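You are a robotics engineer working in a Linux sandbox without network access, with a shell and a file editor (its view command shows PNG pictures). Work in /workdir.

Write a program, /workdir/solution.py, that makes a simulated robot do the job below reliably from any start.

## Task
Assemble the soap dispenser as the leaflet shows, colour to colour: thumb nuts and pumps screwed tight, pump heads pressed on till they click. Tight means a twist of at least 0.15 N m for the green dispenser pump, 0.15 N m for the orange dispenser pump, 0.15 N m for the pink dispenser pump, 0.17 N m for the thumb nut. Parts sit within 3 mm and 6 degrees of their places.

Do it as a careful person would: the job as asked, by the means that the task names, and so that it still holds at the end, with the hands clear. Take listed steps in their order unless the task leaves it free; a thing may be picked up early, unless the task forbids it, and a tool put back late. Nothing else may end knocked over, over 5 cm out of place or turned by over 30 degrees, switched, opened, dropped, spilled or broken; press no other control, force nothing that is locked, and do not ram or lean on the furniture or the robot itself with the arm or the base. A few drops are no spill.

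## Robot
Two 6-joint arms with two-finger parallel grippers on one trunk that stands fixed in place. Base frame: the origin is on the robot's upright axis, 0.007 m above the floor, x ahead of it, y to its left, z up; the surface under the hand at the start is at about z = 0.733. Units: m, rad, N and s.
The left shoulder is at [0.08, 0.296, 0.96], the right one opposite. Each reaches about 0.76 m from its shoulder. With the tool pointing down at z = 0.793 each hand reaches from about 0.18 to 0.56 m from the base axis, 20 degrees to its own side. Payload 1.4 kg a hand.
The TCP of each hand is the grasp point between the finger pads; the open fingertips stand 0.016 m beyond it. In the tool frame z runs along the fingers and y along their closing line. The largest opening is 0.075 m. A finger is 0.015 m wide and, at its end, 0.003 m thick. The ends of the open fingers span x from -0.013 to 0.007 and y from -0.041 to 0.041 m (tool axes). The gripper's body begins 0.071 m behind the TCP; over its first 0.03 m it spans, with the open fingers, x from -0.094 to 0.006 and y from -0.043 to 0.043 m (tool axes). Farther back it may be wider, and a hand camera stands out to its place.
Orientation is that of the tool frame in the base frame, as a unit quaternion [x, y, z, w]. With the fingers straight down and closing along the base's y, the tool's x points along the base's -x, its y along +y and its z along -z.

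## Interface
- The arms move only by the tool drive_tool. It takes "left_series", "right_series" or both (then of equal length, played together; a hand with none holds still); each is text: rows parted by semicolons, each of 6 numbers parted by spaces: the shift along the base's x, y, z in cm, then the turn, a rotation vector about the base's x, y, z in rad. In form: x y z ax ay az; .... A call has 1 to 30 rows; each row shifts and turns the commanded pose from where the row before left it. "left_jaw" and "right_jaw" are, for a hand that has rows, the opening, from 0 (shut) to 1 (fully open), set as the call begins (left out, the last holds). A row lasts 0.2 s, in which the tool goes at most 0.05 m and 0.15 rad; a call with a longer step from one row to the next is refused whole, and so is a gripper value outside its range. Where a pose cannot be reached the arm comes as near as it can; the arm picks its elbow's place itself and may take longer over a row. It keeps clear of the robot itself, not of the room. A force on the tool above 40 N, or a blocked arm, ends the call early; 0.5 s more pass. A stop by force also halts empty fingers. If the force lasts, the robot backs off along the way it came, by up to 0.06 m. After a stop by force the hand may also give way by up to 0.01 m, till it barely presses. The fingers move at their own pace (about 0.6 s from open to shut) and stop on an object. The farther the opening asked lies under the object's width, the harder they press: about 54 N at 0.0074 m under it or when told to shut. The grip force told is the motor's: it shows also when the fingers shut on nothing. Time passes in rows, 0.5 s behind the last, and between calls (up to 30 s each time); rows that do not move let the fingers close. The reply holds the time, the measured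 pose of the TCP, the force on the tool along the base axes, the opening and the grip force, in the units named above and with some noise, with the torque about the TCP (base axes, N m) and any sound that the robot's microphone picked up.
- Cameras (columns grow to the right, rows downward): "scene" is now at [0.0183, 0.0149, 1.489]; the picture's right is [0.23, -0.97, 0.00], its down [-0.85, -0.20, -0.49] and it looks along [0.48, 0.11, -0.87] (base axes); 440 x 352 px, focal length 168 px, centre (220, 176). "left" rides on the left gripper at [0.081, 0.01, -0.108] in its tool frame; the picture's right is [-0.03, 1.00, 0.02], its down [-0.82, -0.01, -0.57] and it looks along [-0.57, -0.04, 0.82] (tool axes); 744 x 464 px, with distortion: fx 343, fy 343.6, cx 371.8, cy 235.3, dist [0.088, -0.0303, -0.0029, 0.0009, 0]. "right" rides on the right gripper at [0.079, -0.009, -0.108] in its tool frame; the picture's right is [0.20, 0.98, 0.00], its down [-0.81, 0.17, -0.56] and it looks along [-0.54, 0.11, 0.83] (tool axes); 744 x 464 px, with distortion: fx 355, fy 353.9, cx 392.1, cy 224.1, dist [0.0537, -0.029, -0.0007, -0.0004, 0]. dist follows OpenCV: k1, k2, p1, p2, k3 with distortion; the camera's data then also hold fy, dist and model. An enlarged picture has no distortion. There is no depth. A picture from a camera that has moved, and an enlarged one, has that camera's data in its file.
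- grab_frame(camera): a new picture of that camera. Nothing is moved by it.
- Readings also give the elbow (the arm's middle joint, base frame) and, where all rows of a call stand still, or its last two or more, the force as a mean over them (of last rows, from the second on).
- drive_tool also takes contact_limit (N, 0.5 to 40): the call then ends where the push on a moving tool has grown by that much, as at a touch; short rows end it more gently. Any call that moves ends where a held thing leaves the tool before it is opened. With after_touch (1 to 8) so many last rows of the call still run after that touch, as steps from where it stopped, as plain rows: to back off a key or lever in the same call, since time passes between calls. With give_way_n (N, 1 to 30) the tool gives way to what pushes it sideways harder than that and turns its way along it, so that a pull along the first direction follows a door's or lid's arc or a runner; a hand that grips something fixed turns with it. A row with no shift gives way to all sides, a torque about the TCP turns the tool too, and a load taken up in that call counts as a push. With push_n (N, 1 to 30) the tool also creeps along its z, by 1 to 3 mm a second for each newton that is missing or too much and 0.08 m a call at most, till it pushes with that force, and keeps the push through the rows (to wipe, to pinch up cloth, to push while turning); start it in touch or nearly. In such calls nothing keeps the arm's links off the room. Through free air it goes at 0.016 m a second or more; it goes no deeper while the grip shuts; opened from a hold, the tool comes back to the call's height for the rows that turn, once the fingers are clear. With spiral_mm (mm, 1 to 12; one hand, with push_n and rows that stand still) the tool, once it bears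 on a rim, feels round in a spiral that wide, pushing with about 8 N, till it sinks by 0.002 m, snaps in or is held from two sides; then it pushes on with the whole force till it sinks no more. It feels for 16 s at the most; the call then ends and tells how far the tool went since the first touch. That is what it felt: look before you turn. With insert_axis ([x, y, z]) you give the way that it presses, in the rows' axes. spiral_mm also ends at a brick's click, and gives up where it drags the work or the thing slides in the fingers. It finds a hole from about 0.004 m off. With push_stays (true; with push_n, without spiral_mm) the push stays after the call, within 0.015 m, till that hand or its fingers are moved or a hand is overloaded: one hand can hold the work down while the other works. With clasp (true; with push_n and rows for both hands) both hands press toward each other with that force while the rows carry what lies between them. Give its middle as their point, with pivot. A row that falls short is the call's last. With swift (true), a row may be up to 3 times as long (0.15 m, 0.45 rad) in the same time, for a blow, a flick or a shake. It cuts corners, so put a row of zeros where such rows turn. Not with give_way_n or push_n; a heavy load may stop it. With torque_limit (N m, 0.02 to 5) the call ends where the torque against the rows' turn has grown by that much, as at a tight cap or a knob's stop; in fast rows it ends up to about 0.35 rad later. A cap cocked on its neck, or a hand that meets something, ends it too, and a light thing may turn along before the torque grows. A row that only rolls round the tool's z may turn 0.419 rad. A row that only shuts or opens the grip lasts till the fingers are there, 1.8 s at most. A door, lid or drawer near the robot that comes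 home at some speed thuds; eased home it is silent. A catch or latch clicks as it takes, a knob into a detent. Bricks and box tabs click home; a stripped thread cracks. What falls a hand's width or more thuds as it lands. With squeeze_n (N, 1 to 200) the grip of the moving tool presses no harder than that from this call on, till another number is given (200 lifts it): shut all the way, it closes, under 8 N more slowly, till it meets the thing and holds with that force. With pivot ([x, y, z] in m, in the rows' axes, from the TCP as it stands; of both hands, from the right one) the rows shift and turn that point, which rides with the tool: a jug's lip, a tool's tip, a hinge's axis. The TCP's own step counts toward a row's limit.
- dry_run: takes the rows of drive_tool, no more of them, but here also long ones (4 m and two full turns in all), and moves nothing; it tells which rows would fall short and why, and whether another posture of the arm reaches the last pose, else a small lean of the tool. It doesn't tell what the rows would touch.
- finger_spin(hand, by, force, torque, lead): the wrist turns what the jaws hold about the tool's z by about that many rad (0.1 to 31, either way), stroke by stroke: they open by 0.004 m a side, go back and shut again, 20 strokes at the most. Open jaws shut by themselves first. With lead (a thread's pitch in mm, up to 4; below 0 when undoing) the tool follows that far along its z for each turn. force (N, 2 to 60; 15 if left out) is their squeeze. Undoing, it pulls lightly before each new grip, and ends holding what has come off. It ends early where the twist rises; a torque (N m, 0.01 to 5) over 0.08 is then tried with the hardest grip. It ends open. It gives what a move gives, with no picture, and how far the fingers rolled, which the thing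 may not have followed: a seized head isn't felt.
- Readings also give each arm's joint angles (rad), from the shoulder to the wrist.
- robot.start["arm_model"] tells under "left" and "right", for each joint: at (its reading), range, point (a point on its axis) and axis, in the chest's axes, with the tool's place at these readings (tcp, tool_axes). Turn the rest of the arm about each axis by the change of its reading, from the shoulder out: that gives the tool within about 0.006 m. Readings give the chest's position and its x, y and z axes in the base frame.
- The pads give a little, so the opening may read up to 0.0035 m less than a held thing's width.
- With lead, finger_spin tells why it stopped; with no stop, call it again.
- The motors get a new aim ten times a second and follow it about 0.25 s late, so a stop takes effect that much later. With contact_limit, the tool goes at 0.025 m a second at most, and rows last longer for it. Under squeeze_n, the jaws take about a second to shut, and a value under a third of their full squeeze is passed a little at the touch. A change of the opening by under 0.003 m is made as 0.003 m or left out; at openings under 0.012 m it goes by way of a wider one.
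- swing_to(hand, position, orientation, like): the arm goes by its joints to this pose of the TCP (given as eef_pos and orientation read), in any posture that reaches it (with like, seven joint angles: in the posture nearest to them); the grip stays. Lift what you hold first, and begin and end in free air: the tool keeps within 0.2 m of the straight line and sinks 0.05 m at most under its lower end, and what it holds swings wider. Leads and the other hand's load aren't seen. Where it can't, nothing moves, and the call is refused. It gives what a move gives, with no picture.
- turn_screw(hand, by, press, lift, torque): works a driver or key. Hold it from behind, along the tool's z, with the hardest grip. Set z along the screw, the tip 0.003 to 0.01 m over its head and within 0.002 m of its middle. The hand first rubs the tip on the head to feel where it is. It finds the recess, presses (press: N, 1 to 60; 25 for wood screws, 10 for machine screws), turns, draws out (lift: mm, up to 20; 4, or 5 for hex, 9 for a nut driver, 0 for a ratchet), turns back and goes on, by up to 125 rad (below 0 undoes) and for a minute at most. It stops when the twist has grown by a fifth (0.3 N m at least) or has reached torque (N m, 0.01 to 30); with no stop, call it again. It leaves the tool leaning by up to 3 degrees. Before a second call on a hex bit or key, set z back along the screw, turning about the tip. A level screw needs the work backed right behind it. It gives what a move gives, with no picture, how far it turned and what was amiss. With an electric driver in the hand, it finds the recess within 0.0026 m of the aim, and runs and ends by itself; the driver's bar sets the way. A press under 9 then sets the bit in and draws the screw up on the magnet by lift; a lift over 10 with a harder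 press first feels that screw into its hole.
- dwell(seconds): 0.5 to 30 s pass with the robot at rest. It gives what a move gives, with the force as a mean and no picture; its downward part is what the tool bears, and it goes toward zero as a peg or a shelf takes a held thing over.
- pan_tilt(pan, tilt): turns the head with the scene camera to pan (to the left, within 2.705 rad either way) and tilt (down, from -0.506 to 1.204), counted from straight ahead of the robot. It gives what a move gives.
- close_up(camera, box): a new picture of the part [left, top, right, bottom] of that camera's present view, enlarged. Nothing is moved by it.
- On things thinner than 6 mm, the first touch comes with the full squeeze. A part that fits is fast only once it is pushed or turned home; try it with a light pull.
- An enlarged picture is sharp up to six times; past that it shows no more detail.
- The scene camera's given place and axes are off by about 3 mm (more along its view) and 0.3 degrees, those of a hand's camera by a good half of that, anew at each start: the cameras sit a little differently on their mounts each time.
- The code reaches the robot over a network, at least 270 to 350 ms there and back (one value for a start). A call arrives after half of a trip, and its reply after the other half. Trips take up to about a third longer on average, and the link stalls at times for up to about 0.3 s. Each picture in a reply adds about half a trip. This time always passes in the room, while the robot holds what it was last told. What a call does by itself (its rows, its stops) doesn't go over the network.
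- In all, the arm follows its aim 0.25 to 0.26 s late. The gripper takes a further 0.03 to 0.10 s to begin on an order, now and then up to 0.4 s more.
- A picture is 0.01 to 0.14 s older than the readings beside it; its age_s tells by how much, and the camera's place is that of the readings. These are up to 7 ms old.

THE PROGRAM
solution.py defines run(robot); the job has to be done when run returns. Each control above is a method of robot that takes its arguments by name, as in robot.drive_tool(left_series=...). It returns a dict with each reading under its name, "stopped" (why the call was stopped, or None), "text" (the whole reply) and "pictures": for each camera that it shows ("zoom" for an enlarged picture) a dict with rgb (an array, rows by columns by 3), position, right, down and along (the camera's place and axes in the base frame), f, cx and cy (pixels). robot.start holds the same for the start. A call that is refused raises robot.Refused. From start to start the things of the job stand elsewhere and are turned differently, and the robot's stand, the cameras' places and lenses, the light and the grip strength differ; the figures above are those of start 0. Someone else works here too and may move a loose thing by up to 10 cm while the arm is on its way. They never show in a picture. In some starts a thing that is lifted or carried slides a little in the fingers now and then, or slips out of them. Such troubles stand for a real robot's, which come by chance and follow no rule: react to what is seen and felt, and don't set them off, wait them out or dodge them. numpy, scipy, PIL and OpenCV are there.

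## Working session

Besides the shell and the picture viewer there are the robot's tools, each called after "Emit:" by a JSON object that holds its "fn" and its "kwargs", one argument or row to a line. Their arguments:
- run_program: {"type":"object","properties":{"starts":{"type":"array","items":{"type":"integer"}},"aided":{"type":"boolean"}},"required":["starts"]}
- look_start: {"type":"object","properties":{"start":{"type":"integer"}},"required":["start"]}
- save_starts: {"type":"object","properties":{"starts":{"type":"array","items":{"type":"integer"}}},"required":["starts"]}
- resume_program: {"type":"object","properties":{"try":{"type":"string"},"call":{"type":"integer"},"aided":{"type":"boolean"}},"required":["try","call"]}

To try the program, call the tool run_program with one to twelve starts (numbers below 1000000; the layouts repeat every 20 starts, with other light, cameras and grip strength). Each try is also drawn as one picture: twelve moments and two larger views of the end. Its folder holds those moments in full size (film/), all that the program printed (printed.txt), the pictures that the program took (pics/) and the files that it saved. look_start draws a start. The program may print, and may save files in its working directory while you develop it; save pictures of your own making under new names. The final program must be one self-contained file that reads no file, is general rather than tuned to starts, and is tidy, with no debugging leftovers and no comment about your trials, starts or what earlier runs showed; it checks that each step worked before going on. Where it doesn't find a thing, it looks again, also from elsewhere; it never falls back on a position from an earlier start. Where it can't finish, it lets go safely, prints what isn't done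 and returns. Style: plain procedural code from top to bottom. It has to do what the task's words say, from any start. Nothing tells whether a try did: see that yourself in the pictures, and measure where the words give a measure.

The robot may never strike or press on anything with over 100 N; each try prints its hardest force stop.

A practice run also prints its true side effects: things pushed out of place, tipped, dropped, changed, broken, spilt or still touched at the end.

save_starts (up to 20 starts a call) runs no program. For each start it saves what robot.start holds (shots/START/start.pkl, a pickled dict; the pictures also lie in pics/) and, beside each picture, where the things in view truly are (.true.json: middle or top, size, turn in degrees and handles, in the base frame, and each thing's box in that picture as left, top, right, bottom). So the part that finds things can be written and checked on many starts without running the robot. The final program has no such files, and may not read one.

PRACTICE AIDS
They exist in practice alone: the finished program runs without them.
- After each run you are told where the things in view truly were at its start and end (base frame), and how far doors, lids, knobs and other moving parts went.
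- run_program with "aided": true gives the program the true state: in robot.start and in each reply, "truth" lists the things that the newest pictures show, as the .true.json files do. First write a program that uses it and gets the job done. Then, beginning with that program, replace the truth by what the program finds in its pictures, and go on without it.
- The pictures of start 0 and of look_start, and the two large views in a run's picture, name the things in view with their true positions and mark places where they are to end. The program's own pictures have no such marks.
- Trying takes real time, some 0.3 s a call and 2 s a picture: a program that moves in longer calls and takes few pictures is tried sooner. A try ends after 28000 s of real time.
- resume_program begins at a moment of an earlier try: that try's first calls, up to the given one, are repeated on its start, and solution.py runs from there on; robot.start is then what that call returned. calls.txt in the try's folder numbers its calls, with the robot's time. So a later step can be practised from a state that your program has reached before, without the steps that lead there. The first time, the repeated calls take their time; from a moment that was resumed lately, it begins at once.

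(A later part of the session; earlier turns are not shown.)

```bash
cd /workdir; cat src/e_plan.py src/g_hand.py
```

```text
# ---------------------------------------------------------------- choosing grasps

HEADINGS = np.arange(24) * np.pi / 12
ALL_ROUND, LENGTHWISE, CROSSWISE = slice(None), slice(0, None, 12), slice(6, None, 12)
# Where a part can be gripped: width, x, lowest and highest z (mm), the headings that fit, and a handicap.
GRIP_ZONES = {"bottle": [(20.1, 0, 82, 99, ALL_ROUND, 0), (38.6, 0, 52, 74, LENGTHWISE, 0.6), (46, 0, 52, 74, CROSSWISE, 0.6)],
              "bar": [(34, x, -0.5, 8.4, LENGTHWISE, abs(x) / 50) for x in (-101, -36, -31, 31, 36, 101)],
              "nut": [(23.8, 0, 0.5, 13, ALL_ROUND, 0)],
              "pump": [(30, 0, 0.5, 14.5, ALL_ROUND, 0), (8, 0, 23, 33, ALL_ROUND, 2.5)],
              "head": [(22, 0, 0.5, 18.5, ALL_ROUND, 0)]}
TILT_THAT_RIGHTS_ITSELF = {"nut": 0.55, "head": 0.36}
JAW_ROOM, LIFT, REGRASP = 0.016, 0.035, 2.5
GRASPS = {}


def blade_depth(points):
    """How far points in the tool frame lie inside a finger's outline, seen along the closing line."""
    x, z = points[..., 0], points[..., 2]
    return np.minimum(np.minimum(0.0065 - x, 0.016 - z), 0.74 * (x + 0.004) + 0.67 * (0.016 - z))


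def grasp_table(part):
    """Tool poses in the part's frame by (style, heading), with each one's cost and each style's width."""
    if part["kind"] not in GRASPS:
        poses, costs, widths = [], [], []
        turns = np.array([spin(a) for a in HEADINGS])
        for width, x, low, high, headings, handicap in GRIP_ZONES[part["kind"]]:
            line = kit(np.linspace([x, 0, low], [x, 0, high], 20))
            for lean, across, along in itertools.product(range(-18, 18), (-7, -3, 1, 5), (1, 5, 8, 11)):
                G = pose(line.mean(0)) @ turns @ pose(R=tool_axes(0, lean * np.pi / 18)) @ pose([-across / 1e3, 0, -along / 1e3])
                touch = np.clip(blade_depth(apply(inv(G[0]), line)) / 0.004, 0, 1).mean() * (high - low)
                points = (part["outline"] - G[:, None, :3, 3]) @ G[:, :3, :3]
                snag = np.where(np.abs(points[..., 1]) > kit(width / 2 + 0.5), blade_depth(points), -1).max(1)
                cost = np.full(24, np.inf)
                cost[headings] = np.where(snag < -0.0015, np.clip(1 + snag / 0.004, 0, 1) * 2, np.inf)[headings]
                cost[points[..., 2].min(1) < -0.045] = np.inf
                if touch > 4 and np.isfinite(cost).any():
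                    poses.append(G)
                    costs.append(cost + handicap + (6 / touch) ** 2)
                    widths.append(kit(width))
        GRASPS[part["kind"]] = np.array(poses), np.array(costs, np.float32), np.array(widths)
    return GRASPS[part["kind"]]


def hovering(T):
    return shifted(T @ pose([0, 0, -0.032]), 0.02 * UP)


def reach_costs(hand, T, opening, lift, things):
    """How awkward it is to put the open hand at each pose and lift it from there; infinite where it can't be."""
    cost = np.full(len(T), np.inf, np.float32)
    at = np.flatnonzero((T[:, 2, 2] < -0.15) & (np.abs(T[:, 2, 1]) < 0.4))
    q, room = solve(hand, T[at])
    at, q, room = at[room > 0.02], q[room > 0.02], room[room > 0.02]
    (lifted, hover), more = solve(hand, np.array([shifted(T[at], lift * UP), hovering(T[at])]))
    room = np.minimum(room, more.min(0) + 0.02)
    points, radii = arm_balls(hand, q, opening)
    tips = radii < 0.0069
    clear = np.minimum(distances(things, points[:, tips], radii[tips], 0.005),
                       distances(things, points[:, ~tips], radii[~tips] + 0.002, 0.005))
    points, radii = arm_balls(hand, lifted, opening)
    clear = np.minimum(clear, distances(things, points[:, radii > 0.017], radii[radii > 0.017] + 0.002, 0.005))
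    clear = np.min([clear] + [trunk_room(hand, angles) for angles in (q, lifted, hover)], 0)
    awkward = 2 * np.clip(1 - room / 0.3, 0, 1) ** 2 + 2.5 * (1 - clear / 0.005) ** 2 + 0.6 * (1 + T[at, 2, 2])
    cost[at] = np.where((room > 0.02) & (clear > 0.0008), awkward + 6 * T[at, 2, 1] ** 2, np.inf)
    return cost


def view_blocked(eyes, place, part):
    """How much (0 to 1) things other than the part stand between camera places and a place."""
    sight = np.linspace(place, eyes, 20, axis=1)[:, 2:]
    return np.clip(1 - distances(obstacles(part), sight, 0.0, 0.01) / 0.01, 0, 1)


def rights_itself(part):
    return part["kind"] in TILT_THAT_RIGHTS_ITSELF and part["T"][2, 2] < 0.9


def set_down(part, P, G):
    """Tool poses that lay the part at P with grasps G, tilting it a little where that spares the hand a steep lean."""
    T = P @ G
    lean = np.arctan2(-T[:, 2, 0], -T[:, 2, 2])
    most = TILT_THAT_RIGHTS_ITSELF.get(part["kind"], 0) * (1 if abs(P[2, 2]) > 0.5 else 0.6)
    R = Rotation.from_rotvec(T[:, :3, 1] * np.clip(lean - np.clip(lean, -0.35, 0.65), -most, most)[:, None]).as_matrix()
    outline = part["outline"] @ P[:3, :3].T
    T[:, :3, 3] -= P[:3, 3]
    T[:, :3] = R @ T[:, :3]
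    return shifted(T, P[:3, 3] + UP * (outline[:, 2].min() - (R[:, 2] @ outline.T).min(1))[:, None])


def placement_costs(part, P, lift, laying=False):
    """Reach costs by (hand, style, heading) with the part at P."""
    G, own, widths = grasp_table(part)
    costs, things = np.full((2,) + own.shape, np.inf, np.float32), obstacles(part)
    for width in np.unique(widths):
        chosen = (widths == width)[:, None] & (np.isfinite(own) | (abs(P[2, 2]) > 0.99)) & ((P @ G)[..., 2, 2] < 0.1)
        if chosen.any():
            T = set_down(part, P, G[chosen]) if laying else P @ G[chosen]
            for h, hand in enumerate(HANDS):
                costs[h][chosen] = reach_costs(hand, T, width + JAW_ROOM, lift, things)
    return costs


def free_spots(part):
    """A few clear places on the board, spread over the reach of both arms."""
    grid = kit([[x, y, 0] for x in range(-255, 170, 10) for y in range(-170, 60, 10)])
    raised = [dict(t, shape=t["shape"][apply(t["T"], t["shape"][:, 2:5])[:, 2] > 0]) for t in obstacles(part)]
    clear = distances(raised, grid[:, None] + 0.004 * UP, 0.0, part["radius"] + 0.03) - part["radius"]
    spots = []
    for wish in kit([[-215, -110], [-150, -150], [-35, -115], [35, -125], [145, -150]]):
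        best = np.argmax(np.where(clear > 0.004, 2.5 * clear - np.linalg.norm(grid[:, :2] - wish, axis=1), -9))
        if clear[best] > 0.004 and all(np.linalg.norm(grid[best] - s) > 0.03 for s in spots):
            spots.append(grid[best])
    return spots


def lift_from(part, P):
    """How far a part has to rise to come free."""
    return float(kit(44)) + 0.012 if part["kind"] == "pump" and P[2, 2] > 0.8 else LIFT


def stopovers(part):
    """Poses at which the part can be set down for another grasp, with the costs of putting and of taking it."""
    attitudes = [P for P in resting_poses(part) if P[2, 2] > part["T"][2, 2] - 0.6]
    places = [shifted(P, spot) for spot in free_spots(part) for P in attitudes]
    if part["kind"] == "pump":
        taken = [middle_of(p) for p in bodies()[1:] if p is not part]
        places += [P for P in rack_seats() if np.linalg.norm(taken - P[:3, 3], axis=1).min() > 0.035]
    if part["kind"] == "bar":
        places = [pose(kit([0, -95, 11.7])) @ spin(a) for a in (0, np.pi)]
    found = []
    for P in places:
        standing = abs(P[2, 2]) > 0.99 and part["kind"] != "bar"
        axis = apply(P, part["middle"])
        for turn in range(1) if part["kind"] == "bar" else range(0, 24, 1 if standing else 2):
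            Q = P @ spin(HEADINGS[turn]) if standing else pose(axis) @ spin(HEADINGS[turn]) @ pose(-axis) @ P
            if standing and turn:
                found.append((Q, *(np.roll(c, -1, -1) for c in found[-1][1:])))
            else:
                take = placement_costs(part, Q, lift_from(part, Q))
                found.append((Q, placement_costs(part, Q, LIFT, True) if rights_itself(part) else take, take))
    return found


def taking_costs(part):
    """The costs, by (hand, style, heading), of taking the part from where it lies."""
    G, own, _ = grasp_table(part)
    first = placement_costs(part, part["T"], lift_from(part, part["T"])) + own
    for costs, hand in zip(first, HANDS):
        able = np.isfinite(costs)
        costs[able] += 3 * view_blocked((hovering(part["T"] @ G[able]) @ ARM[hand]["mount"])[:, :3, 3], middle_of(part), part)
    return first


def whims(whim, shape):
    """Random extra costs, which make a repeated attempt take another grasp."""
    return whim * np.random.default_rng(int(whim * 1e3)).random(shape, np.float32)


def plan_move(part, seats, rise, whim, direct):
    """The next hand, grasp, width and place on the cheapest way to one of the seats, and whether it is a seat."""
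    G, own, widths = grasp_table(part)
    first = taking_costs(part) + whims(whim, own.shape) + np.repeat(whims(whim, (2, 1, 8)), 3, 2)
    places, onward = [], []
    for seat in seats:
        put = placement_costs(part, seat, rise)
        for turn in range(0, 24, {"nut": 1, "pump": 1, "head": 24}.get(part["kind"], 12)):
            places.append(seat @ spin(HEADINGS[turn]))
            onward.append(np.roll(put, -turn, -1))
    count, best = len(places), np.min(onward, 0)
    if not direct or (first + best).min() > min(first.min() + best.min() + REGRASP + 1.5, 99):
        between, at_once = stopovers(part), best
        for _ in range(4):
            left = [REGRASP + (take + own + best).min() for _, _, take in between]
            best = np.min([at_once] + [put + rest for (_, put, _), rest in zip(between, left)], 0)
        places += [stop[0] for stop in between]
        onward = [put + (0 if direct else np.inf) for put in onward] + [put + rest for (_, put, _), rest in zip(between, left)]
        best = np.min(onward, 0)
    choice = np.unravel_index((first + best).argmin(), best.shape)
    trace("plan", part["name"], first[choice], own[choice[1:]], best[choice])
    if not np.isfinite((first + best)[choice]):
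        return None
    target = int(np.argmin([c[choice] for c in onward]))
    return HANDS[choice[0]], G[choice[1:]], widths[choice[1]], places[target], target < count


def plan_strokes(part, seat, rise, whim):
    """The hand, grasp, first heading and sweep that turn a part on its thread with the longest sure strokes."""
    G, own, widths = grasp_table(part)
    costs = placement_costs(part, pose(seat[:3, 3]), rise) + np.where(widths == widths[0], own[:, 0], np.inf)[:, None]
    costs += whims(whim, (2, len(own), 1)) + whims(whim, (2, 1, 1))
    best, worst = (np.inf,), costs
    for steps in range(1, 15):
        worst = np.maximum(worst, np.roll(costs, steps, -1))
        h, style, start = np.unravel_index(worst.argmin(), worst.shape)
        best = min(best, (worst.min() - 2.5 * np.log(steps), h, style, start, steps))
    if np.isfinite(best[0]):
        return HANDS[best[1]], G[best[2], best[3]], widths[0], HEADINGS[best[4]]
    return None


# ---------------------------------------------------------------- handling parts

def hand_views(robot, hand, part):
    """A whole picture, which also tells where the hand is, and an enlarged one of a small part."""
    views = [locate_hand(robot, hand, part)]
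    uv = project(views[0], apply(part["T"], part["outline"]))[0]
    zoom = min(np.min(ARM[hand]["frame"] / (np.ptp(uv, axis=0) + 100)), 3.5)
    if zoom > 1.5:
        views.append(hand_picture(robot, hand, apply(part["T"], part["outline"].mean(0)), zoom))
    return views


def confirm(robot, hand, part, root):
    """Refine the pose of a part in front of the hand; it is an error if the part isn't there."""
    before, views = part["T"], hand_views(robot, hand, part)
    fit = align(views[-1:], bodies(), [index_of(part)], [part], middle_of(part), root)
    weigh_pixels(views[0], part)
    covered = coverage(views[0], part)
    trace("seen", part, dict(fit, covered=covered), gap(before, part["T"]))
    keep("confirm " + part["name"], *views)
    if fit["found"] + min(covered, 0.25) < 0.5 or fit["far"] > 5:
        part.update(T=before, sure=False, landmark=False, fitted=False)
        raise RuntimeError("it isn't where it was expected")
    part["last"] = part["T"]


def check_in_hand(robot, hand):
    """Measure how the held part lies between the pads, where it may have slid or swung."""
    part = ARM[hand]["held"]
    views = hand_views(robot, hand, part)
    before, fits = part["T"], []
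    for shift, turn, handicap in ((0.001, 2.5, 0), (0.005, 10, 0.03)):
        part["T"] = before
        root = np.kron(np.eye(2), tool(hand)[:3, :3]) @ spread([shift, 0.0005, shift], [0.7, turn, 0.7])
        root = without_spin(part, np.c_[root, np.r_[0, 0, 0, before[:3, 2] * np.radians(turn) * (part["kind"] != "bar")]])
        fit = align(views[-1:], bodies(), [index_of(part)], [part], tool(hand)[:3, 3], root)
        fits.append((fit["score"] - handicap, fit["found"], part["T"]))
        trace("held", part, fit, gap(part["in_hand"], inv(tool(hand)) @ part["T"]))
    _, found, part["T"] = max(fits, key=lambda fit: fit[0])
    keep("held " + part["name"], *views)
    require(found > 0.25, "it can't be made out in the hand")
    part["in_hand"] = inv(tool(hand)) @ part["T"]
    return views


def go_to(robot, hand, T):
    q, room = solve(hand, T)
    require(room > -0.02 and travel(robot, hand, q), "there is no way for the %s hand" % hand)


def grip(robot, hand, width, force=200):
    set_jaw(robot, hand, 0, squeeze_n=force)
    trace("grip", ARM[hand]["opening"] * 1000, width * 1000)
    require(-0.0045 < ARM[hand]["opening"] - width < 0.0025, "the fingers didn't close on it as they should")


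def pick_up(robot, hand, part, G, width):
    require(park(robot, other_hand(hand)), "the other arm can't make way")
    set_jaw(robot, hand, width + 0.03)
    go_to(robot, hand, hovering(part["T"] @ G))
    for back, doubt in ((0.022, 0.002), (0, 0.001)):
        confirm(robot, hand, part, resting_doubt(part, doubt, 1200 * doubt))
        slide(robot, hand, part["T"] @ G @ pose([0, 0, -back]), 0.005, width + JAW_ROOM)
    part.update(sure=False, landmark=False, fitted=False, origin=part["T"])
    require(settle(robot, hand, part["T"] @ G, 0.0012, upright=1) < 0.0035, "the hand doesn't get round it")
    grip(robot, hand, width)
    H = inv(tool(hand)) @ part["T"]
    part["in_hand"] = shifted(H, [0, -apply(H, G[:3, 3])[1], 0])
    ARM[hand]["held"] = part
    slide(robot, hand, shifted(tool(hand), UP * lift_from(part, part["T"])))
    check_in_hand(robot, hand)


def holding_at(hand, P):
    return P @ inv(ARM[hand]["held"]["in_hand"])


def carry_over(robot, hand, P, rise):
    """Take the held part over the place P, if it can still be put there as it now lies in the hand."""
    arm = ARM[hand]
    go_to(robot, hand, holding_at(hand, shifted(P, rise * UP)))
    check_in_hand(robot, hand)
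    q, room = solve(hand, holding_at(hand, P))
    clear = distances(obstacles(arm["held"]), *arm_balls(hand, q[None], arm["opening"]))[0]
    trace("over", room, clear * 1000)
    return room > -0.02 and clear > -0.002


def let_go(robot, hand):
    """Ease off, open the fingers and draw them back."""
    arm = ARM[hand]
    arm["held"] = None
    drive(robot, hand, [joints(hand) + arm["bias"]])
    if arm["jaw"] < 0.001:
        set_jaw(robot, hand, arm["opening"] + JAW_ROOM)
    T = tool(hand)
    slide(robot, hand, T @ pose([0, 0, -0.026]))
    slide(robot, hand, hovering(T), 0.012)


def put_down(robot, hand, P, tilting=False):
    """Set the held part down at a resting pose, or tilted so that it drops into that pose."""
    part = ARM[hand]["held"]
    Q = set_down(part, P, inv(part["in_hand"])[None])[0] @ part["in_hand"] if tilting else P
    carry_over(robot, hand, Q, lift_from(part, P))
    for height in (lift_from(part, P) - 0.007, 0.005)[part["kind"] != "pump":]:
        above = shifted(Q, height * UP)
        slide(robot, hand, holding_at(hand, above), 0.005)
        settle(robot, hand, holding_at(hand, above), 0.0015, apply(above, [0, 0, part["outline"][:, 2].min()]))
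    slide(robot, hand, holding_at(hand, shifted(Q, -0.002 * UP)), 0.003)
    show(hand, part, Q, "put")
    part.update(T=P, last=P, sure=False)
    let_go(robot, hand)


def shake(robot, hand, T):
    """Circle a little round a pose, so that a chamfer can draw the held part in."""
    angles = np.linspace(0, 2.5 * np.pi, 8)
    circle = [shifted(T, r * np.array([np.cos(a), np.sin(a), 0])) for a, r in zip(angles, [0.002] * 7 + [0])]
    drive(robot, hand, led(hand, solve(hand, np.array(circle))[0]))


def push(robot, hand, aim, rows=3):
    """Ramp the aims up to, or down from, a strain against something that holds the hand."""
    drive(robot, hand, np.linspace(ARM[hand]["aim"], aim + ARM[hand]["bias"], rows + 1)[1:])


def swung(T, P, angle):
    """A pose carried round the upright axis of P."""
    return P @ spin(angle) @ inv(P) @ T


def swing(robot, hand, T, P, angle, force=0.0, step=0.25, **options):
    """Carry the tool from pose T round the axis of P, bearing down with a force."""
    turns = np.linspace(0, angle, int(abs(angle) / step) + 2)[1:]
    path, room = solve(hand, np.array([swung(T, P, a) for a in turns]))
    path = path[np.minimum.accumulate(room) > -0.03]
    aims = [aim + strain(hand, q, -force * UP) for aim, q in zip(led(hand, path), path)]
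    return len(path) > 0 and drive(robot, hand, aims, swift=True, **options)
```

```bash
cd /workdir; cat src/h_job.py exp/dev1.py tools/dry.py
```

```text
# ---------------------------------------------------------------- fitting parts

STEPS = ("bottle", "bar", "nut", "pump", "head")
RISES = {"bottle": 0.034, "bar": 0.032, "nut": 0.022, "pump": 0.066, "head": 0.024}
PITCHES = {"nut": 0.001, "pump": 0.003}


def counterpart(part):
    below = {"pump": "bottle", "head": "pump"}.get(part["kind"])
    return next((p for p in parts_of(below) if p["paint"] == part["paint"]), None)


def centred(part, seat):
    """The seat moved over the part's counterpart, which has some play in its pocket."""
    below = counterpart(part)
    return seat if below is None else shifted(seat, (below["T"] - seat)[:3, 3] * [1, 1, 0])


def seat_under(part):
    """The seat on which the part rests upright, turned as the part is if its shape allows that; or None."""
    for seat in seats_of(part):
        off = (part["T"] - seat)[:3, 3]
        if np.hypot(*off[:2]) < 0.0035 and -0.003 < off[2] < kit(DROPS[part["kind"]][1] + 2.5) and part["T"][2, 2] > 0.99:
            return seat @ spin(np.pi * (part["T"][0, 0] < 0 and part["kind"] != "head"))
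    return None


def confirm_seated(robot, hand, part, seat):
    """Look at a part that has been left on its seat and return its height over it."""
    confirm(robot, hand, part, without_spin(part, spread([0.0007, 0.0007, 0.002], [0.5, 0.5, 2])))
    part["fitted"] = seat_under(part) is not None
    require(part["fitted"], "it doesn't sit on its seat")
    return part["T"][2, 3] - seat[2, 3]


def lower_onto(robot, hand, seat, rim, rest, points, attempts):
    """Lower the held part toward its seat till it has passed the rim, trying round about where it catches.

    rim and rest are heights over the seat; points, in the part's frame, have to meet their counterparts."""
    part, inside = ARM[hand]["held"], max(rest, rim - 0.01)
    below = counterpart(part)
    for attempt in attempts:
        aside = 0.0009 * np.sqrt(attempt) * np.array([np.cos(2.4 * attempt), np.sin(2.4 * attempt), 0])
        slide(robot, hand, holding_at(hand, shifted(centred(part, seat), (rim + 0.007) * UP)), 0.004)
        views = check_in_hand(robot, hand)
        if below is not None:
            before = below["T"]
            fit = align(views, bodies(), [index_of(below)], [below], middle_of(below), spread(0.0006, 0)[:, :2])
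            trace("below", below, fit, gap(before, below["T"]))
        P = centred(part, seat)
        above = shifted(P, aside + (rim + 0.005) * UP)
        settle(robot, hand, holding_at(hand, above), points=apply(above, points), upright=0.2)
        for extra in (0.002, 0.005):
            T = holding_at(hand, shifted(P, aside + (inside - extra) * UP))
            if extra < 0.004:
                slide(robot, hand, T, 0.003)
            else:
                shake(robot, hand, T)
            show(hand, part, P, "lower %d" % attempt)
            if rim - inside < 0.008:
                check_in_hand(robot, hand)
            off = apply(part["T"], points) - apply(P, points)
            if off[:, 2].max() < (rim + inside) / 2 and np.linalg.norm(off[:, :2], axis=1).max() < 0.002 + (rim - inside) / 4:
                return True
    return False


def press_home(robot, hand):
    """Press the held head down harder and harder; True once it clicks."""
    q, clicked = joints(hand), False
    for force in range(6, 40, 4):
        push(robot, hand, q + strain(hand, q, -force * UP), 2)
        show(hand, ARM[hand]["held"], counterpart(ARM[hand]["held"])["T"], "press %d" % force)
        clicked = "snap" in ARM[hand]["said"] or "click" in ARM[hand]["said"]
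        if clicked or np.linalg.norm(ARM[hand]["wrench"][:3]) > 33:
            break
    push(robot, hand, q, 5)
    return clicked


def put_on_seat(robot, hand, seat):
    part = ARM[hand]["held"]
    kind, (rim, rest) = part["kind"], kit(DROPS[part["kind"]])
    require(carry_over(robot, hand, seat, RISES[kind]), "it has slid too far in the fingers")
    if kind == "pump":
        require(lower_onto(robot, hand, seat, kit(52), kit(20), kit([[0, 0, -43]]), range(8)), "its tube misses the neck")
    points = kit([[-POST_X, 0, 0], [POST_X, 0, 0]]) if kind == "bar" else np.zeros((1, 3))
    if kind == "head":
        for attempt in range(9):
            if (lower_onto(robot, hand, seat, rim, rest, points, [attempt]) or attempt % 2) and press_home(robot, hand):
                break
        else:
            raise RuntimeError("it doesn't click")
        rest = 0
    else:
        require(lower_onto(robot, hand, seat, rim, rest, points, range(10)), "it doesn't go onto its seat")
    if kind in ("bottle", "bar"):
        for _ in range(3):
            slide(robot, hand, holding_at(hand, shifted(seat, -0.003 * UP)), 0.004)
            show(hand, part, seat, "down")
            if apply(part["T"], points)[:, 2].max() < seat[2, 3] + 0.002:
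                break
            shake(robot, hand, holding_at(hand, shifted(seat, -0.003 * UP)))
    part["T"] = part["last"] = shifted(centred(part, seat), rest * UP)
    let_go(robot, hand)
    confirm_seated(robot, hand, part, seat)


def twist_home(robot, hand, seat):
    """Twist the gripped part well past the torque asked for; True if it stands that without turning on."""
    arm, firm = ARM[hand], False
    for _ in range(3):
        q, T = joints(hand), tool(hand)
        way = (solve(hand, swung(T, seat, -0.01))[0] - solve(hand, T)[0]) / 0.01
        lead = FRICTION * np.clip(way / 0.1, -1, 1)
        push(robot, hand, q + lead + strain(hand, q, torque=-0.9 * UP), 4)
        twist = STIFFNESS * (arm["aim"] - arm["bias"] - lead - joints(hand)) @ way
        trace("twist", twist, WORLD["base"][:3, :3] @ arm["wrench"][3:], np.degrees(gap(T, tool(hand))[5]))
        firm = twist > 0.48
        if firm or twist < 0.15:
            break
    push(robot, hand, q if firm else joints(hand))
    return firm


def turn_by_strokes(robot, part, angle, whim):
    """Turn a part on its thread, clockwise for a negative angle. Returns the hand, and whether the part came up tight."""
    seat = centred(part, seat_under(part))
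    strokes = plan_strokes(part, seat, 0.012, whim)
    require(strokes is not None, "no hand can turn it")
    hand, G, width, sweep = strokes
    way, top = np.sign(angle), kit(DROPS[part["kind"]][1])
    G = spin(-sweep * (way > 0)) @ G
    require(park(robot, other_hand(hand)), "the other arm can't make way")
    set_jaw(robot, hand, width + JAW_ROOM)
    go_to(robot, hand, hovering(pose(part["T"][:3, 3]) @ G))
    height, turned = confirm_seated(robot, hand, part, seat), 0
    axis = pose(seat[:3, 3])
    T = shifted(axis, height * UP) @ G
    slide(robot, hand, T @ pose([0, 0, -0.022]))
    slide(robot, hand, T, 0.005)
    for _ in range(int(abs(angle) / sweep) + 8):
        require(settle(robot, hand, T, 0.0022, upright=1) < 0.005, "the hand doesn't get round it")
        grip(robot, hand, width, 32 if way < 0 else 200)
        start = tool(hand)
        free = swing(robot, hand, start, axis, way * sweep, -2 * way, torque_limit=0.2 if way < 0 else 1.0)
        done = (way * gap(start, tool(hand))[5] + 0.5) % (2 * np.pi) - 0.5
        turned += done
        trace("stroke", np.degrees(done), np.degrees(turned), fg(gap(swung(T, axis, way * done), tool(hand))))
        tight = False
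        if way < 0 and not free:
            grip(robot, hand, width)
            tight = twist_home(robot, hand, axis)
        if tight or turned > abs(angle):
            break
        T = shifted(axis, np.clip(height + way * PITCHES[part["kind"]] * turned / (2 * np.pi), 0, top) * UP) @ G
        set_jaw(robot, hand, width + JAW_ROOM)
        swing(robot, hand, swung(T, axis, way * done), axis, -way * done)
    part["T"] = shifted(seat, np.clip(height + way * PITCHES[part["kind"]] * turned / (2 * np.pi), 0, top) * UP)
    let_go(robot, hand)
    return confirm_seated(robot, hand, part, seat), tight


def screw_tight(robot, part, whim):
    thread = 2 * np.pi * kit(DROPS[part["kind"]][1]) / PITCHES[part["kind"]]
    height, tight = turn_by_strokes(robot, part, -1.2 * thread - 8, whim)
    if tight and height > 0.0028:
        turn_by_strokes(robot, part, thread - 2 * np.pi * height / PITCHES[part["kind"]] + 5, whim)
        part["fitted"] = False
        raise RuntimeError("it jammed above its seat")
    require(tight, "it doesn't come up tight")


def move_on(robot, part, whim, direct=True):
    """Pick a part up and put it on its seat, or down on the way there for another grasp."""
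    move = plan_move(part, seats_of(part), RISES[part["kind"]], whim, direct)
    require(move is not None, "no grasp takes it to its seat")
    hand, G, width, place, is_seat = move
    trace("do", part["name"], hand, is_seat, "lean", np.degrees(np.arctan2(-G[2, 0], -G[2, 2])), mine(dict(part, T=place)))
    tilting = rights_itself(part)
    pick_up(robot, hand, part, G, width)
    if is_seat:
        put_on_seat(robot, hand, place)
    else:
        put_down(robot, hand, place, tilting)


def is_home(part):
    """Whether a part rests where it belongs; a head has to be down on its pump as well."""
    seat = seat_under(part)
    if seat is None or part["kind"] in PITCHES:
        return seat is not None
    off = gap(seat, part["T"])
    return off[2] < 0.003 and (abs(off[5]) < 0.09 or part["kind"] == "head")


def fit_part(robot, part, whim):
    for _ in range(6):
        if not part["fitted"]:
            require(locate(robot, part), "it isn't to be found")
            part["fitted"] = is_home(part)
        if not part["fitted"]:
            move_on(robot, part, whim)
    part["fitted"] = part["fitted"] and is_home(part)
    require(part["fitted"], "it hasn't reached its seat")
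    if part["kind"] in PITCHES:
        screw_tight(robot, part, whim)
    seat = seat_under(part)
    part.update(T=pose([*part["T"][:2, 3], seat[2, 3]]) @ spin(rotvec(part["T"][:3, :3])[2]), done=True, landmark=True)


def fetch_early(robot, part, whim):
    """Bring a small part out to the front if the growing assembly would shut it in."""
    for looked in (False, True):
        if part["T"] is None or looked:
            require(locate(robot, part), "it isn't to be found")
        earlier = [dict(p, T=seat) for p in WORLD["parts"] if STEPS.index(p["kind"]) < STEPS.index(part["kind"])
                   for seat in seats_of(p)]
        loose = WORLD["parts"]
        now = taking_costs(part).min()
        WORLD["parts"] = earlier + [part]
        later = taking_costs(part).min()
        WORLD["parts"] = loose
        trace("early", part["name"], now, later)
        if not later > now + 3:
            return
    move_on(robot, part, whim, direct=False)


# ---------------------------------------------------------------- the job

def stand_back(robot):
    """Put back what the hands hold and take the arms out of the way."""
    for hand, arm in ARM.items():
        for attempt in range(3):
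            try:
                if arm["held"] is not None and attempt < 2:
                    slide(robot, hand, shifted(tool(hand), RISES[arm["held"]["kind"]] * UP))
                    put_down(robot, hand, arm["held"]["origin"])
                elif arm["jaw"] < 0.001 or clearance(hand, joints(hand)[None], obstacles())[0] < 0.012:
                    let_go(robot, hand)
                if park(robot, hand):
                    break
                slide(robot, hand, shifted(tool(hand), 0.03 * UP))
            except (RuntimeError, robot.Refused) as trouble:
                print("Standing back:", trouble)
                trace("TROUBLE standing back", trouble)


def work_through(robot, parts, action, patience):
    """Do an action to each of the parts, the hindmost first, and come back to those that give trouble."""
    troubles = {id(part): 0 for part in parts}
    while parts and min(troubles[id(p)] for p in parts) < patience:
        part = min(parts, key=lambda p: (troubles[id(p)] // 2, 1 if p["T"] is None else -p["T"][1, 3]))
        try:
            action(robot, part, 0.4 * max(troubles[id(part)] - 1, 0))
            parts = [p for p in parts if p is not part]
            save_state(action.__name__[:3] + "_" + part["name"].replace(" ", "_") + str(len(parts)))
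        except (RuntimeError, robot.Refused) as trouble:
            print("Trouble with the %s: %s" % (part["name"], trouble))
            trace("TROUBLE", part["name"], trouble)
            troubles[id(part)] += 1
            stand_back(robot)
            survey(robot)
    return not parts


def run(robot):
    robot = Spy(robot); tie_truth(robot)
    wake(robot)
    try:
        get_bearings(robot)
        for hand in reversed(HANDS):
            park(robot, other_hand(hand))
            require(calibrate(robot, hand), "the %s hand can't make out the board" % hand)
        save_state("cal")
        work_through(robot, parts_of("nut") + parts_of("head"), fetch_early, 3)
        for kind in STEPS:
            require(work_through(robot, parts_of(kind), fit_part, 9), "not every %s could be fitted" % kind)
    except (RuntimeError, robot.Refused) as trouble:
        print("Stopped:", trouble)
    stand_back(robot)
    undone = [p["name"] for p in WORLD["parts"] if not p["done"]] if WORLD["parts"] else ["everything"]
    print("Not done: " + ", ".join(undone) if undone else "The dispenser is assembled.")
    save_state("end")

import pickle, time
LOG=[];T0=time.time();TR=open('trace.txt','w') if __name__ not in('dv','__main__x') else None
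STD=('clock','left_','right_','chest','head pan','left joints allow','right joints allow')
def fm(a,n=1): return np.array2string(np.round(np.asarray(a,float),n),separator=' ',suppress_small=True,max_line_width=300).replace('  ',' ').replace('  ',' ')
def fg(d): return fm(d[:3]*1000)+fm(np.degrees(d[3:]))
def trace(what,*a):
    if TR is None and what not in ('plan','recognised'): return
    if what=='drive':
        h,r=a;A=ARM[h];LOG.append((h,A['aim'],A['q'],A['wrench'],r['clock']))
        x=[l for l in r['text'].split('\n') if not l.startswith(STD)]
        if not x: return
        s='SAID '+' | '.join(x)
    elif what=='locate': s='locate %s n=%d found=%.2f far=%.1f %s'%(a[0],a[1]['count'],a[1]['found'],a[1]['far'],fg(a[2]))
    elif what in('held','seen','below'): s='%s %s n=%d f=%.2f s=%.2f c=%.2f %s at %s %s'%(what,a[0]['name'],a[1]['count'],a[1]['found'],a[1]['score'],a[1].get('covered',0),fg(a[2]),mine(a[0]),truth_of(a[0]))
    elif what=='recognised':
        F=sorted(a[1],key=lambda f:-f[0]);F=F[:1]+[f for f in F[1:] if np.abs(f[2]-F[0][2])[:3,2].max()>.2 or np.linalg.norm((f[2]-F[0][2])[:3,3])>.004][:1]
        s='recognised %s (%d) '%(a[0]['name'],len(a[1]))+' | '.join('%.2f %.2f %s'%(f[0],f[1],mine(dict(a[0],T=f[2]))) for f in F)+(' '+truth_of(dict(a[0],T=F[0][2])) if F else '')
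    elif what=='settle': s='settle %s %d %.2f'%(a[0],a[1],a[2]*1000)
    else: s=what+' '+' '.join(fm(x,2) if isinstance(x,(np.ndarray,float,np.floating)) else str(x) for x in a)
    if TR is None: return print(s)
    TR.write('%d %.0f/%.0f %s\n'%(ROB['n'],ROB['clock'],time.time()-T0,s));TR.flush()
ROB={'n':0,'clock':0,'truth':{}}
class Spy:
    def __init__(s,r): s.r=r;s.start=r.start;s.Refused=r.Refused
    def __getattr__(s,k):
        def f(**kw):
            ROB['n']+=1;r=getattr(s.r,k)(**kw);ROB['clock']=r.get('clock',ROB['clock']);ROB['last']=r if 'left_grip_force' in r else ROB.get('last')
            if r.get('truth'): ROB['truth']=r['truth']+[t for t in ROB['truth'] if t['name'] not in [u['name'] for u in r['truth']] or 'nut' in t['name'] and t not in r['truth']][:24]
            return r
        return f
def mine(p):
    o=p['outline'];c=(o.min(0)+o.max(0))/2+(p['kind']=='nut')*kit([0,0,1.3]);T=p['T']
    return '%s yaw %.0f tilt %.1f'%(fm(apply(T,c)*1e3),np.degrees(np.arctan2(T[1,0],T[0,0])),np.degrees(np.arccos(np.clip(T[2,2],-1,1))))
def truth_of(part):
    """true middle (world mm), yaw, tilt"""
    L=[t for t in ROB['truth'] if t['name'].split()[-1]==part['kind'] and (part['paint'] not in COLOURS or t['name'].startswith(COLOURS[part['paint']]))]
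    if not L: return 'no truth'
    t=min(L,key=lambda t:np.linalg.norm(apply(WORLD['true'],t['centre'])-part['T'][:3,3]))
    return 'TRUE %s yaw %.0f tilt %d'%(fm(apply(WORLD['true'],t['centre'])*1000*WORLD['size']/WORLD.get('truesize',WORLD['size'])),np.degrees(wrap(np.radians(t['yaw'])+np.arctan2(WORLD['true'][1,0],WORLD['true'][0,0]))),t['tilt'])
def world_from_truth(robot):
    L=robot.start['truth'];tr={t['name']:t for t in L}
    b=tr['dispenser board'];hd=tr['dispenser holder']
    M=inv(pose(hd['centre'][:2]+[hd['foot_top_z'][0]],rot(UP*np.radians(b['yaw']))))
    WORLD.update(size=b['size'][0]/.578,base=M,true=M,eye=M@view_of(robot.start['pictures']['scene'])['T'])
    WORLD['board']=dict(T=np.eye(4),shape=board_shape((GREEN,ORANGE,PINK)),landmark=True)
    fit_leaflet(dict(view_of(robot.start['pictures']['scene']),T=WORLD['eye']))
    for t in L:
        kind=t['name'].split()[-1]
        if kind not in('bottle','bar','nut','pump','head'): continue
        T=pose(t['centre'][:2]+[t['foot_top_z'][0]+(kit(43.7) if kind=='pump' else 0)],rot(UP*np.radians(t['yaw'])))
        if kind=='head': T=T@pose(kit([0,8.5,0]))
        paint={v:k for k,v in COLOURS.items()}.get(t['name'].split()[0],BLACK if kind=='bar' else CHROME)
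        WORLD['parts'].append(dict(new_part(kind,paint),T=M@T))
def save_state(tag):
    pickle.dump((WORLD,ARM,CALIBRATION,ROB['n']),open('state_%s.pkl'%tag,'wb'));pickle.dump(LOG,open('log.pkl','wb'));trace('STATE',tag)
def load_state(f):
    W,A,C,n=pickle.load(open(f,'rb'));WORLD.update(W);ARM.update(A);CALIBRATION.update(C);ROB['n']=n
def show(hand,part,P,tag):
    A=ARM[hand];R=WORLD['base'][:3,:3];F=R@A['wrench'][:3];M=R@A['wrench'][3:]+np.cross(tool(hand)[:3,3]-P[:3,3],F)
    trace(tag,fg(gap(P,part['T'])),'F',fm(F),fm(M,2),'dq',fm((A['aim']-A['q']-A['bias'])*1e3,0),'open %.1f'%(A['opening']*1e3),'grip',ROB['last'][hand+'_grip_force'])
def keep(what,*views):
    import copy
    with open('views.pkl','ab') as f: pickle.dump((what,[{k:cv2.imencode('.png' if k=='hidden' else '.jpg',v[k],[cv2.IMWRITE_JPEG_QUALITY,97,cv2.IMWRITE_JPEG_SAMPLING_FACTOR,0x111111]*(k=='rgb'))[1] if k in('rgb','hidden') else v[k] for k in('rgb','f','c','hidden','T')} for v in views],dict({k:v for k,v in WORLD.items() if k!='lens'},n=ROB['n'],truth=ROB['truth'],tools={h:tool(h) for h in HANDS},parts=[dict(p,outline=None) for p in WORLD['parts']])),f)
def tie_truth(robot):
    tr={t['name']:t for t in robot.start.get('truth',[])}
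    if tr:
        b=tr['dispenser board'];hd=tr['dispenser holder'];ROB['truth']=robot.start['truth']
        WORLD.update(true=inv(pose(hd['centre'][:2]+[hd['foot_top_z'][0]],rot(UP*np.radians(b['yaw'])))),truesize=b['size'][0]/.578)
import dv,sys,os
from dv import *
S={}
class R:
    Refused=KeyError
    def drive_tool(s,**k):
        h='left' if 'left_series' in k else 'right';A=ARM[h]
        q=np.clip(A['q'],A['aim']-FRICTION,A['aim']+FRICTION);A['moved']=q-A['q'];A['q']=q;S['n']+=1
        if h+'_jaw' in k: A['opening']=k[h+'_jaw']*.075 or S['w']
        carry(h);stop=None
        if 'torque_limit' in k:
            S['t']+=1
            if sys._getframe(3).f_locals['turned']>(34 if S['p']['kind']=='nut' else 13): stop='torque'
        c=distances(obstacles(A['held'],S['p']),*arm_balls(h,q[None],A['opening']))[0]
        if c<-.001 and not(A['jaw']==0 and A['held'] is None) and not(S['p'] and S['p']['fitted'] and h+'_jaw' in k) and sys._getframe(3).f_code.co_name not in('lower_onto','press_home','put_on_seat'): print('  HIT %.1f'%(c*1e3),S['p'] and S['p']['name'],[sys._getframe(i).f_code.co_name for i in (2,3,4)])
        return dict(text='snap',stopped=stop)
og=dv.grip
def grip(r,h,w,f=200): S['w']=w;og(r,h,w,f)
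def tr(w,*a):
    if w=='plan': S['plan']='%.1f %.1f'%(a[1],a[3])
    if w=='do': print(' ',a[0],a[1],'lean %.0f'%a[4],S['plan'],'' if a[2] else 'via '+a[5])
    if w=='early' and a[2]>a[1]+1.5: print('  early',a[0],'%.1f %.1f'%a[1:])
ofp=dv.fit_part;ofe=dv.fetch_early;ops=dv.plan_strokes
def fit_part(r,p,w): S['p']=p;ofp(r,p,w)
def fetch_early(r,p,w): S['p']=p;ofe(r,p,w)
def plan_strokes(*a):
    r=ops(*a);print('    strokes',r and (r[0],round(np.degrees(r[3])),round(np.degrees(np.arctan2(-r[1][2,0],-r[1][2,2])))));return r
def recognise(v,p,*a): p['sure']=True;return True
N=lambda *a,**k:None
dv.__dict__.update(grip=grip,trace=tr,fit_part=fit_part,fetch_early=fetch_early,plan_strokes=plan_strokes,show=N,keep=N,save_state=N,weigh_pixels=N,survey=N,restate_aims=N,coverage=lambda *a:1,recognise=recognise,judge=lambda v,p,T,*a:(1,1,T),
  align=lambda *a,**k:dict(found=.8,score=.4,far=0,count=99),hand_views=lambda *a:[{}],locate_hand=lambda r,h,p=None:dict(T=true_camera(h,CALIBRATION['x']),located=True),twist_home=lambda *a:True,Spy=lambda r:r,tie_truth=N,get_bearings=N)
tk,wk=dv.take_readings,dv.wake
def setup(n):
    dv.take_readings,dv.wake=tk,wk;fake_world(n);dv.take_readings=dv.wake=N;S.update(n=0,t=0,p=None)
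    f=[f for f in sorted(glob.glob('/workdir/runs/*/state_seen.pkl')) if int(f.split('start')[1].split('/')[0])%20==n]
    P=WORLD['parts']
    if f:
        W=pickle.load(open(f[-1],'rb'))[0];P=[dict(p,T=pose(p['T'][:3,3]*WORLD['size']/W['size'],p['T'][:3,:3])) for p in W['parts'] if p['T'] is not None]
    WORLD['parts']=[]
    for p in P:
        if all(np.linalg.norm((p['T']-o['T'])[:3,3])>.01 for o in WORLD['parts']): WORLD['parts'].append(dict(new_part(p['kind'],p['paint']),T=p['T'],sure=True))
    for h in HANDS: ARM[h]['rest']=rest_posture(h)
for n in map(int,sys.argv[1:]):
    setup(n);t=time.time();print('==',n,len(WORLD['parts']));dv.run(R());print('  calls',S['n'],'%.0fs'%(time.time()-t),flush=True)
```

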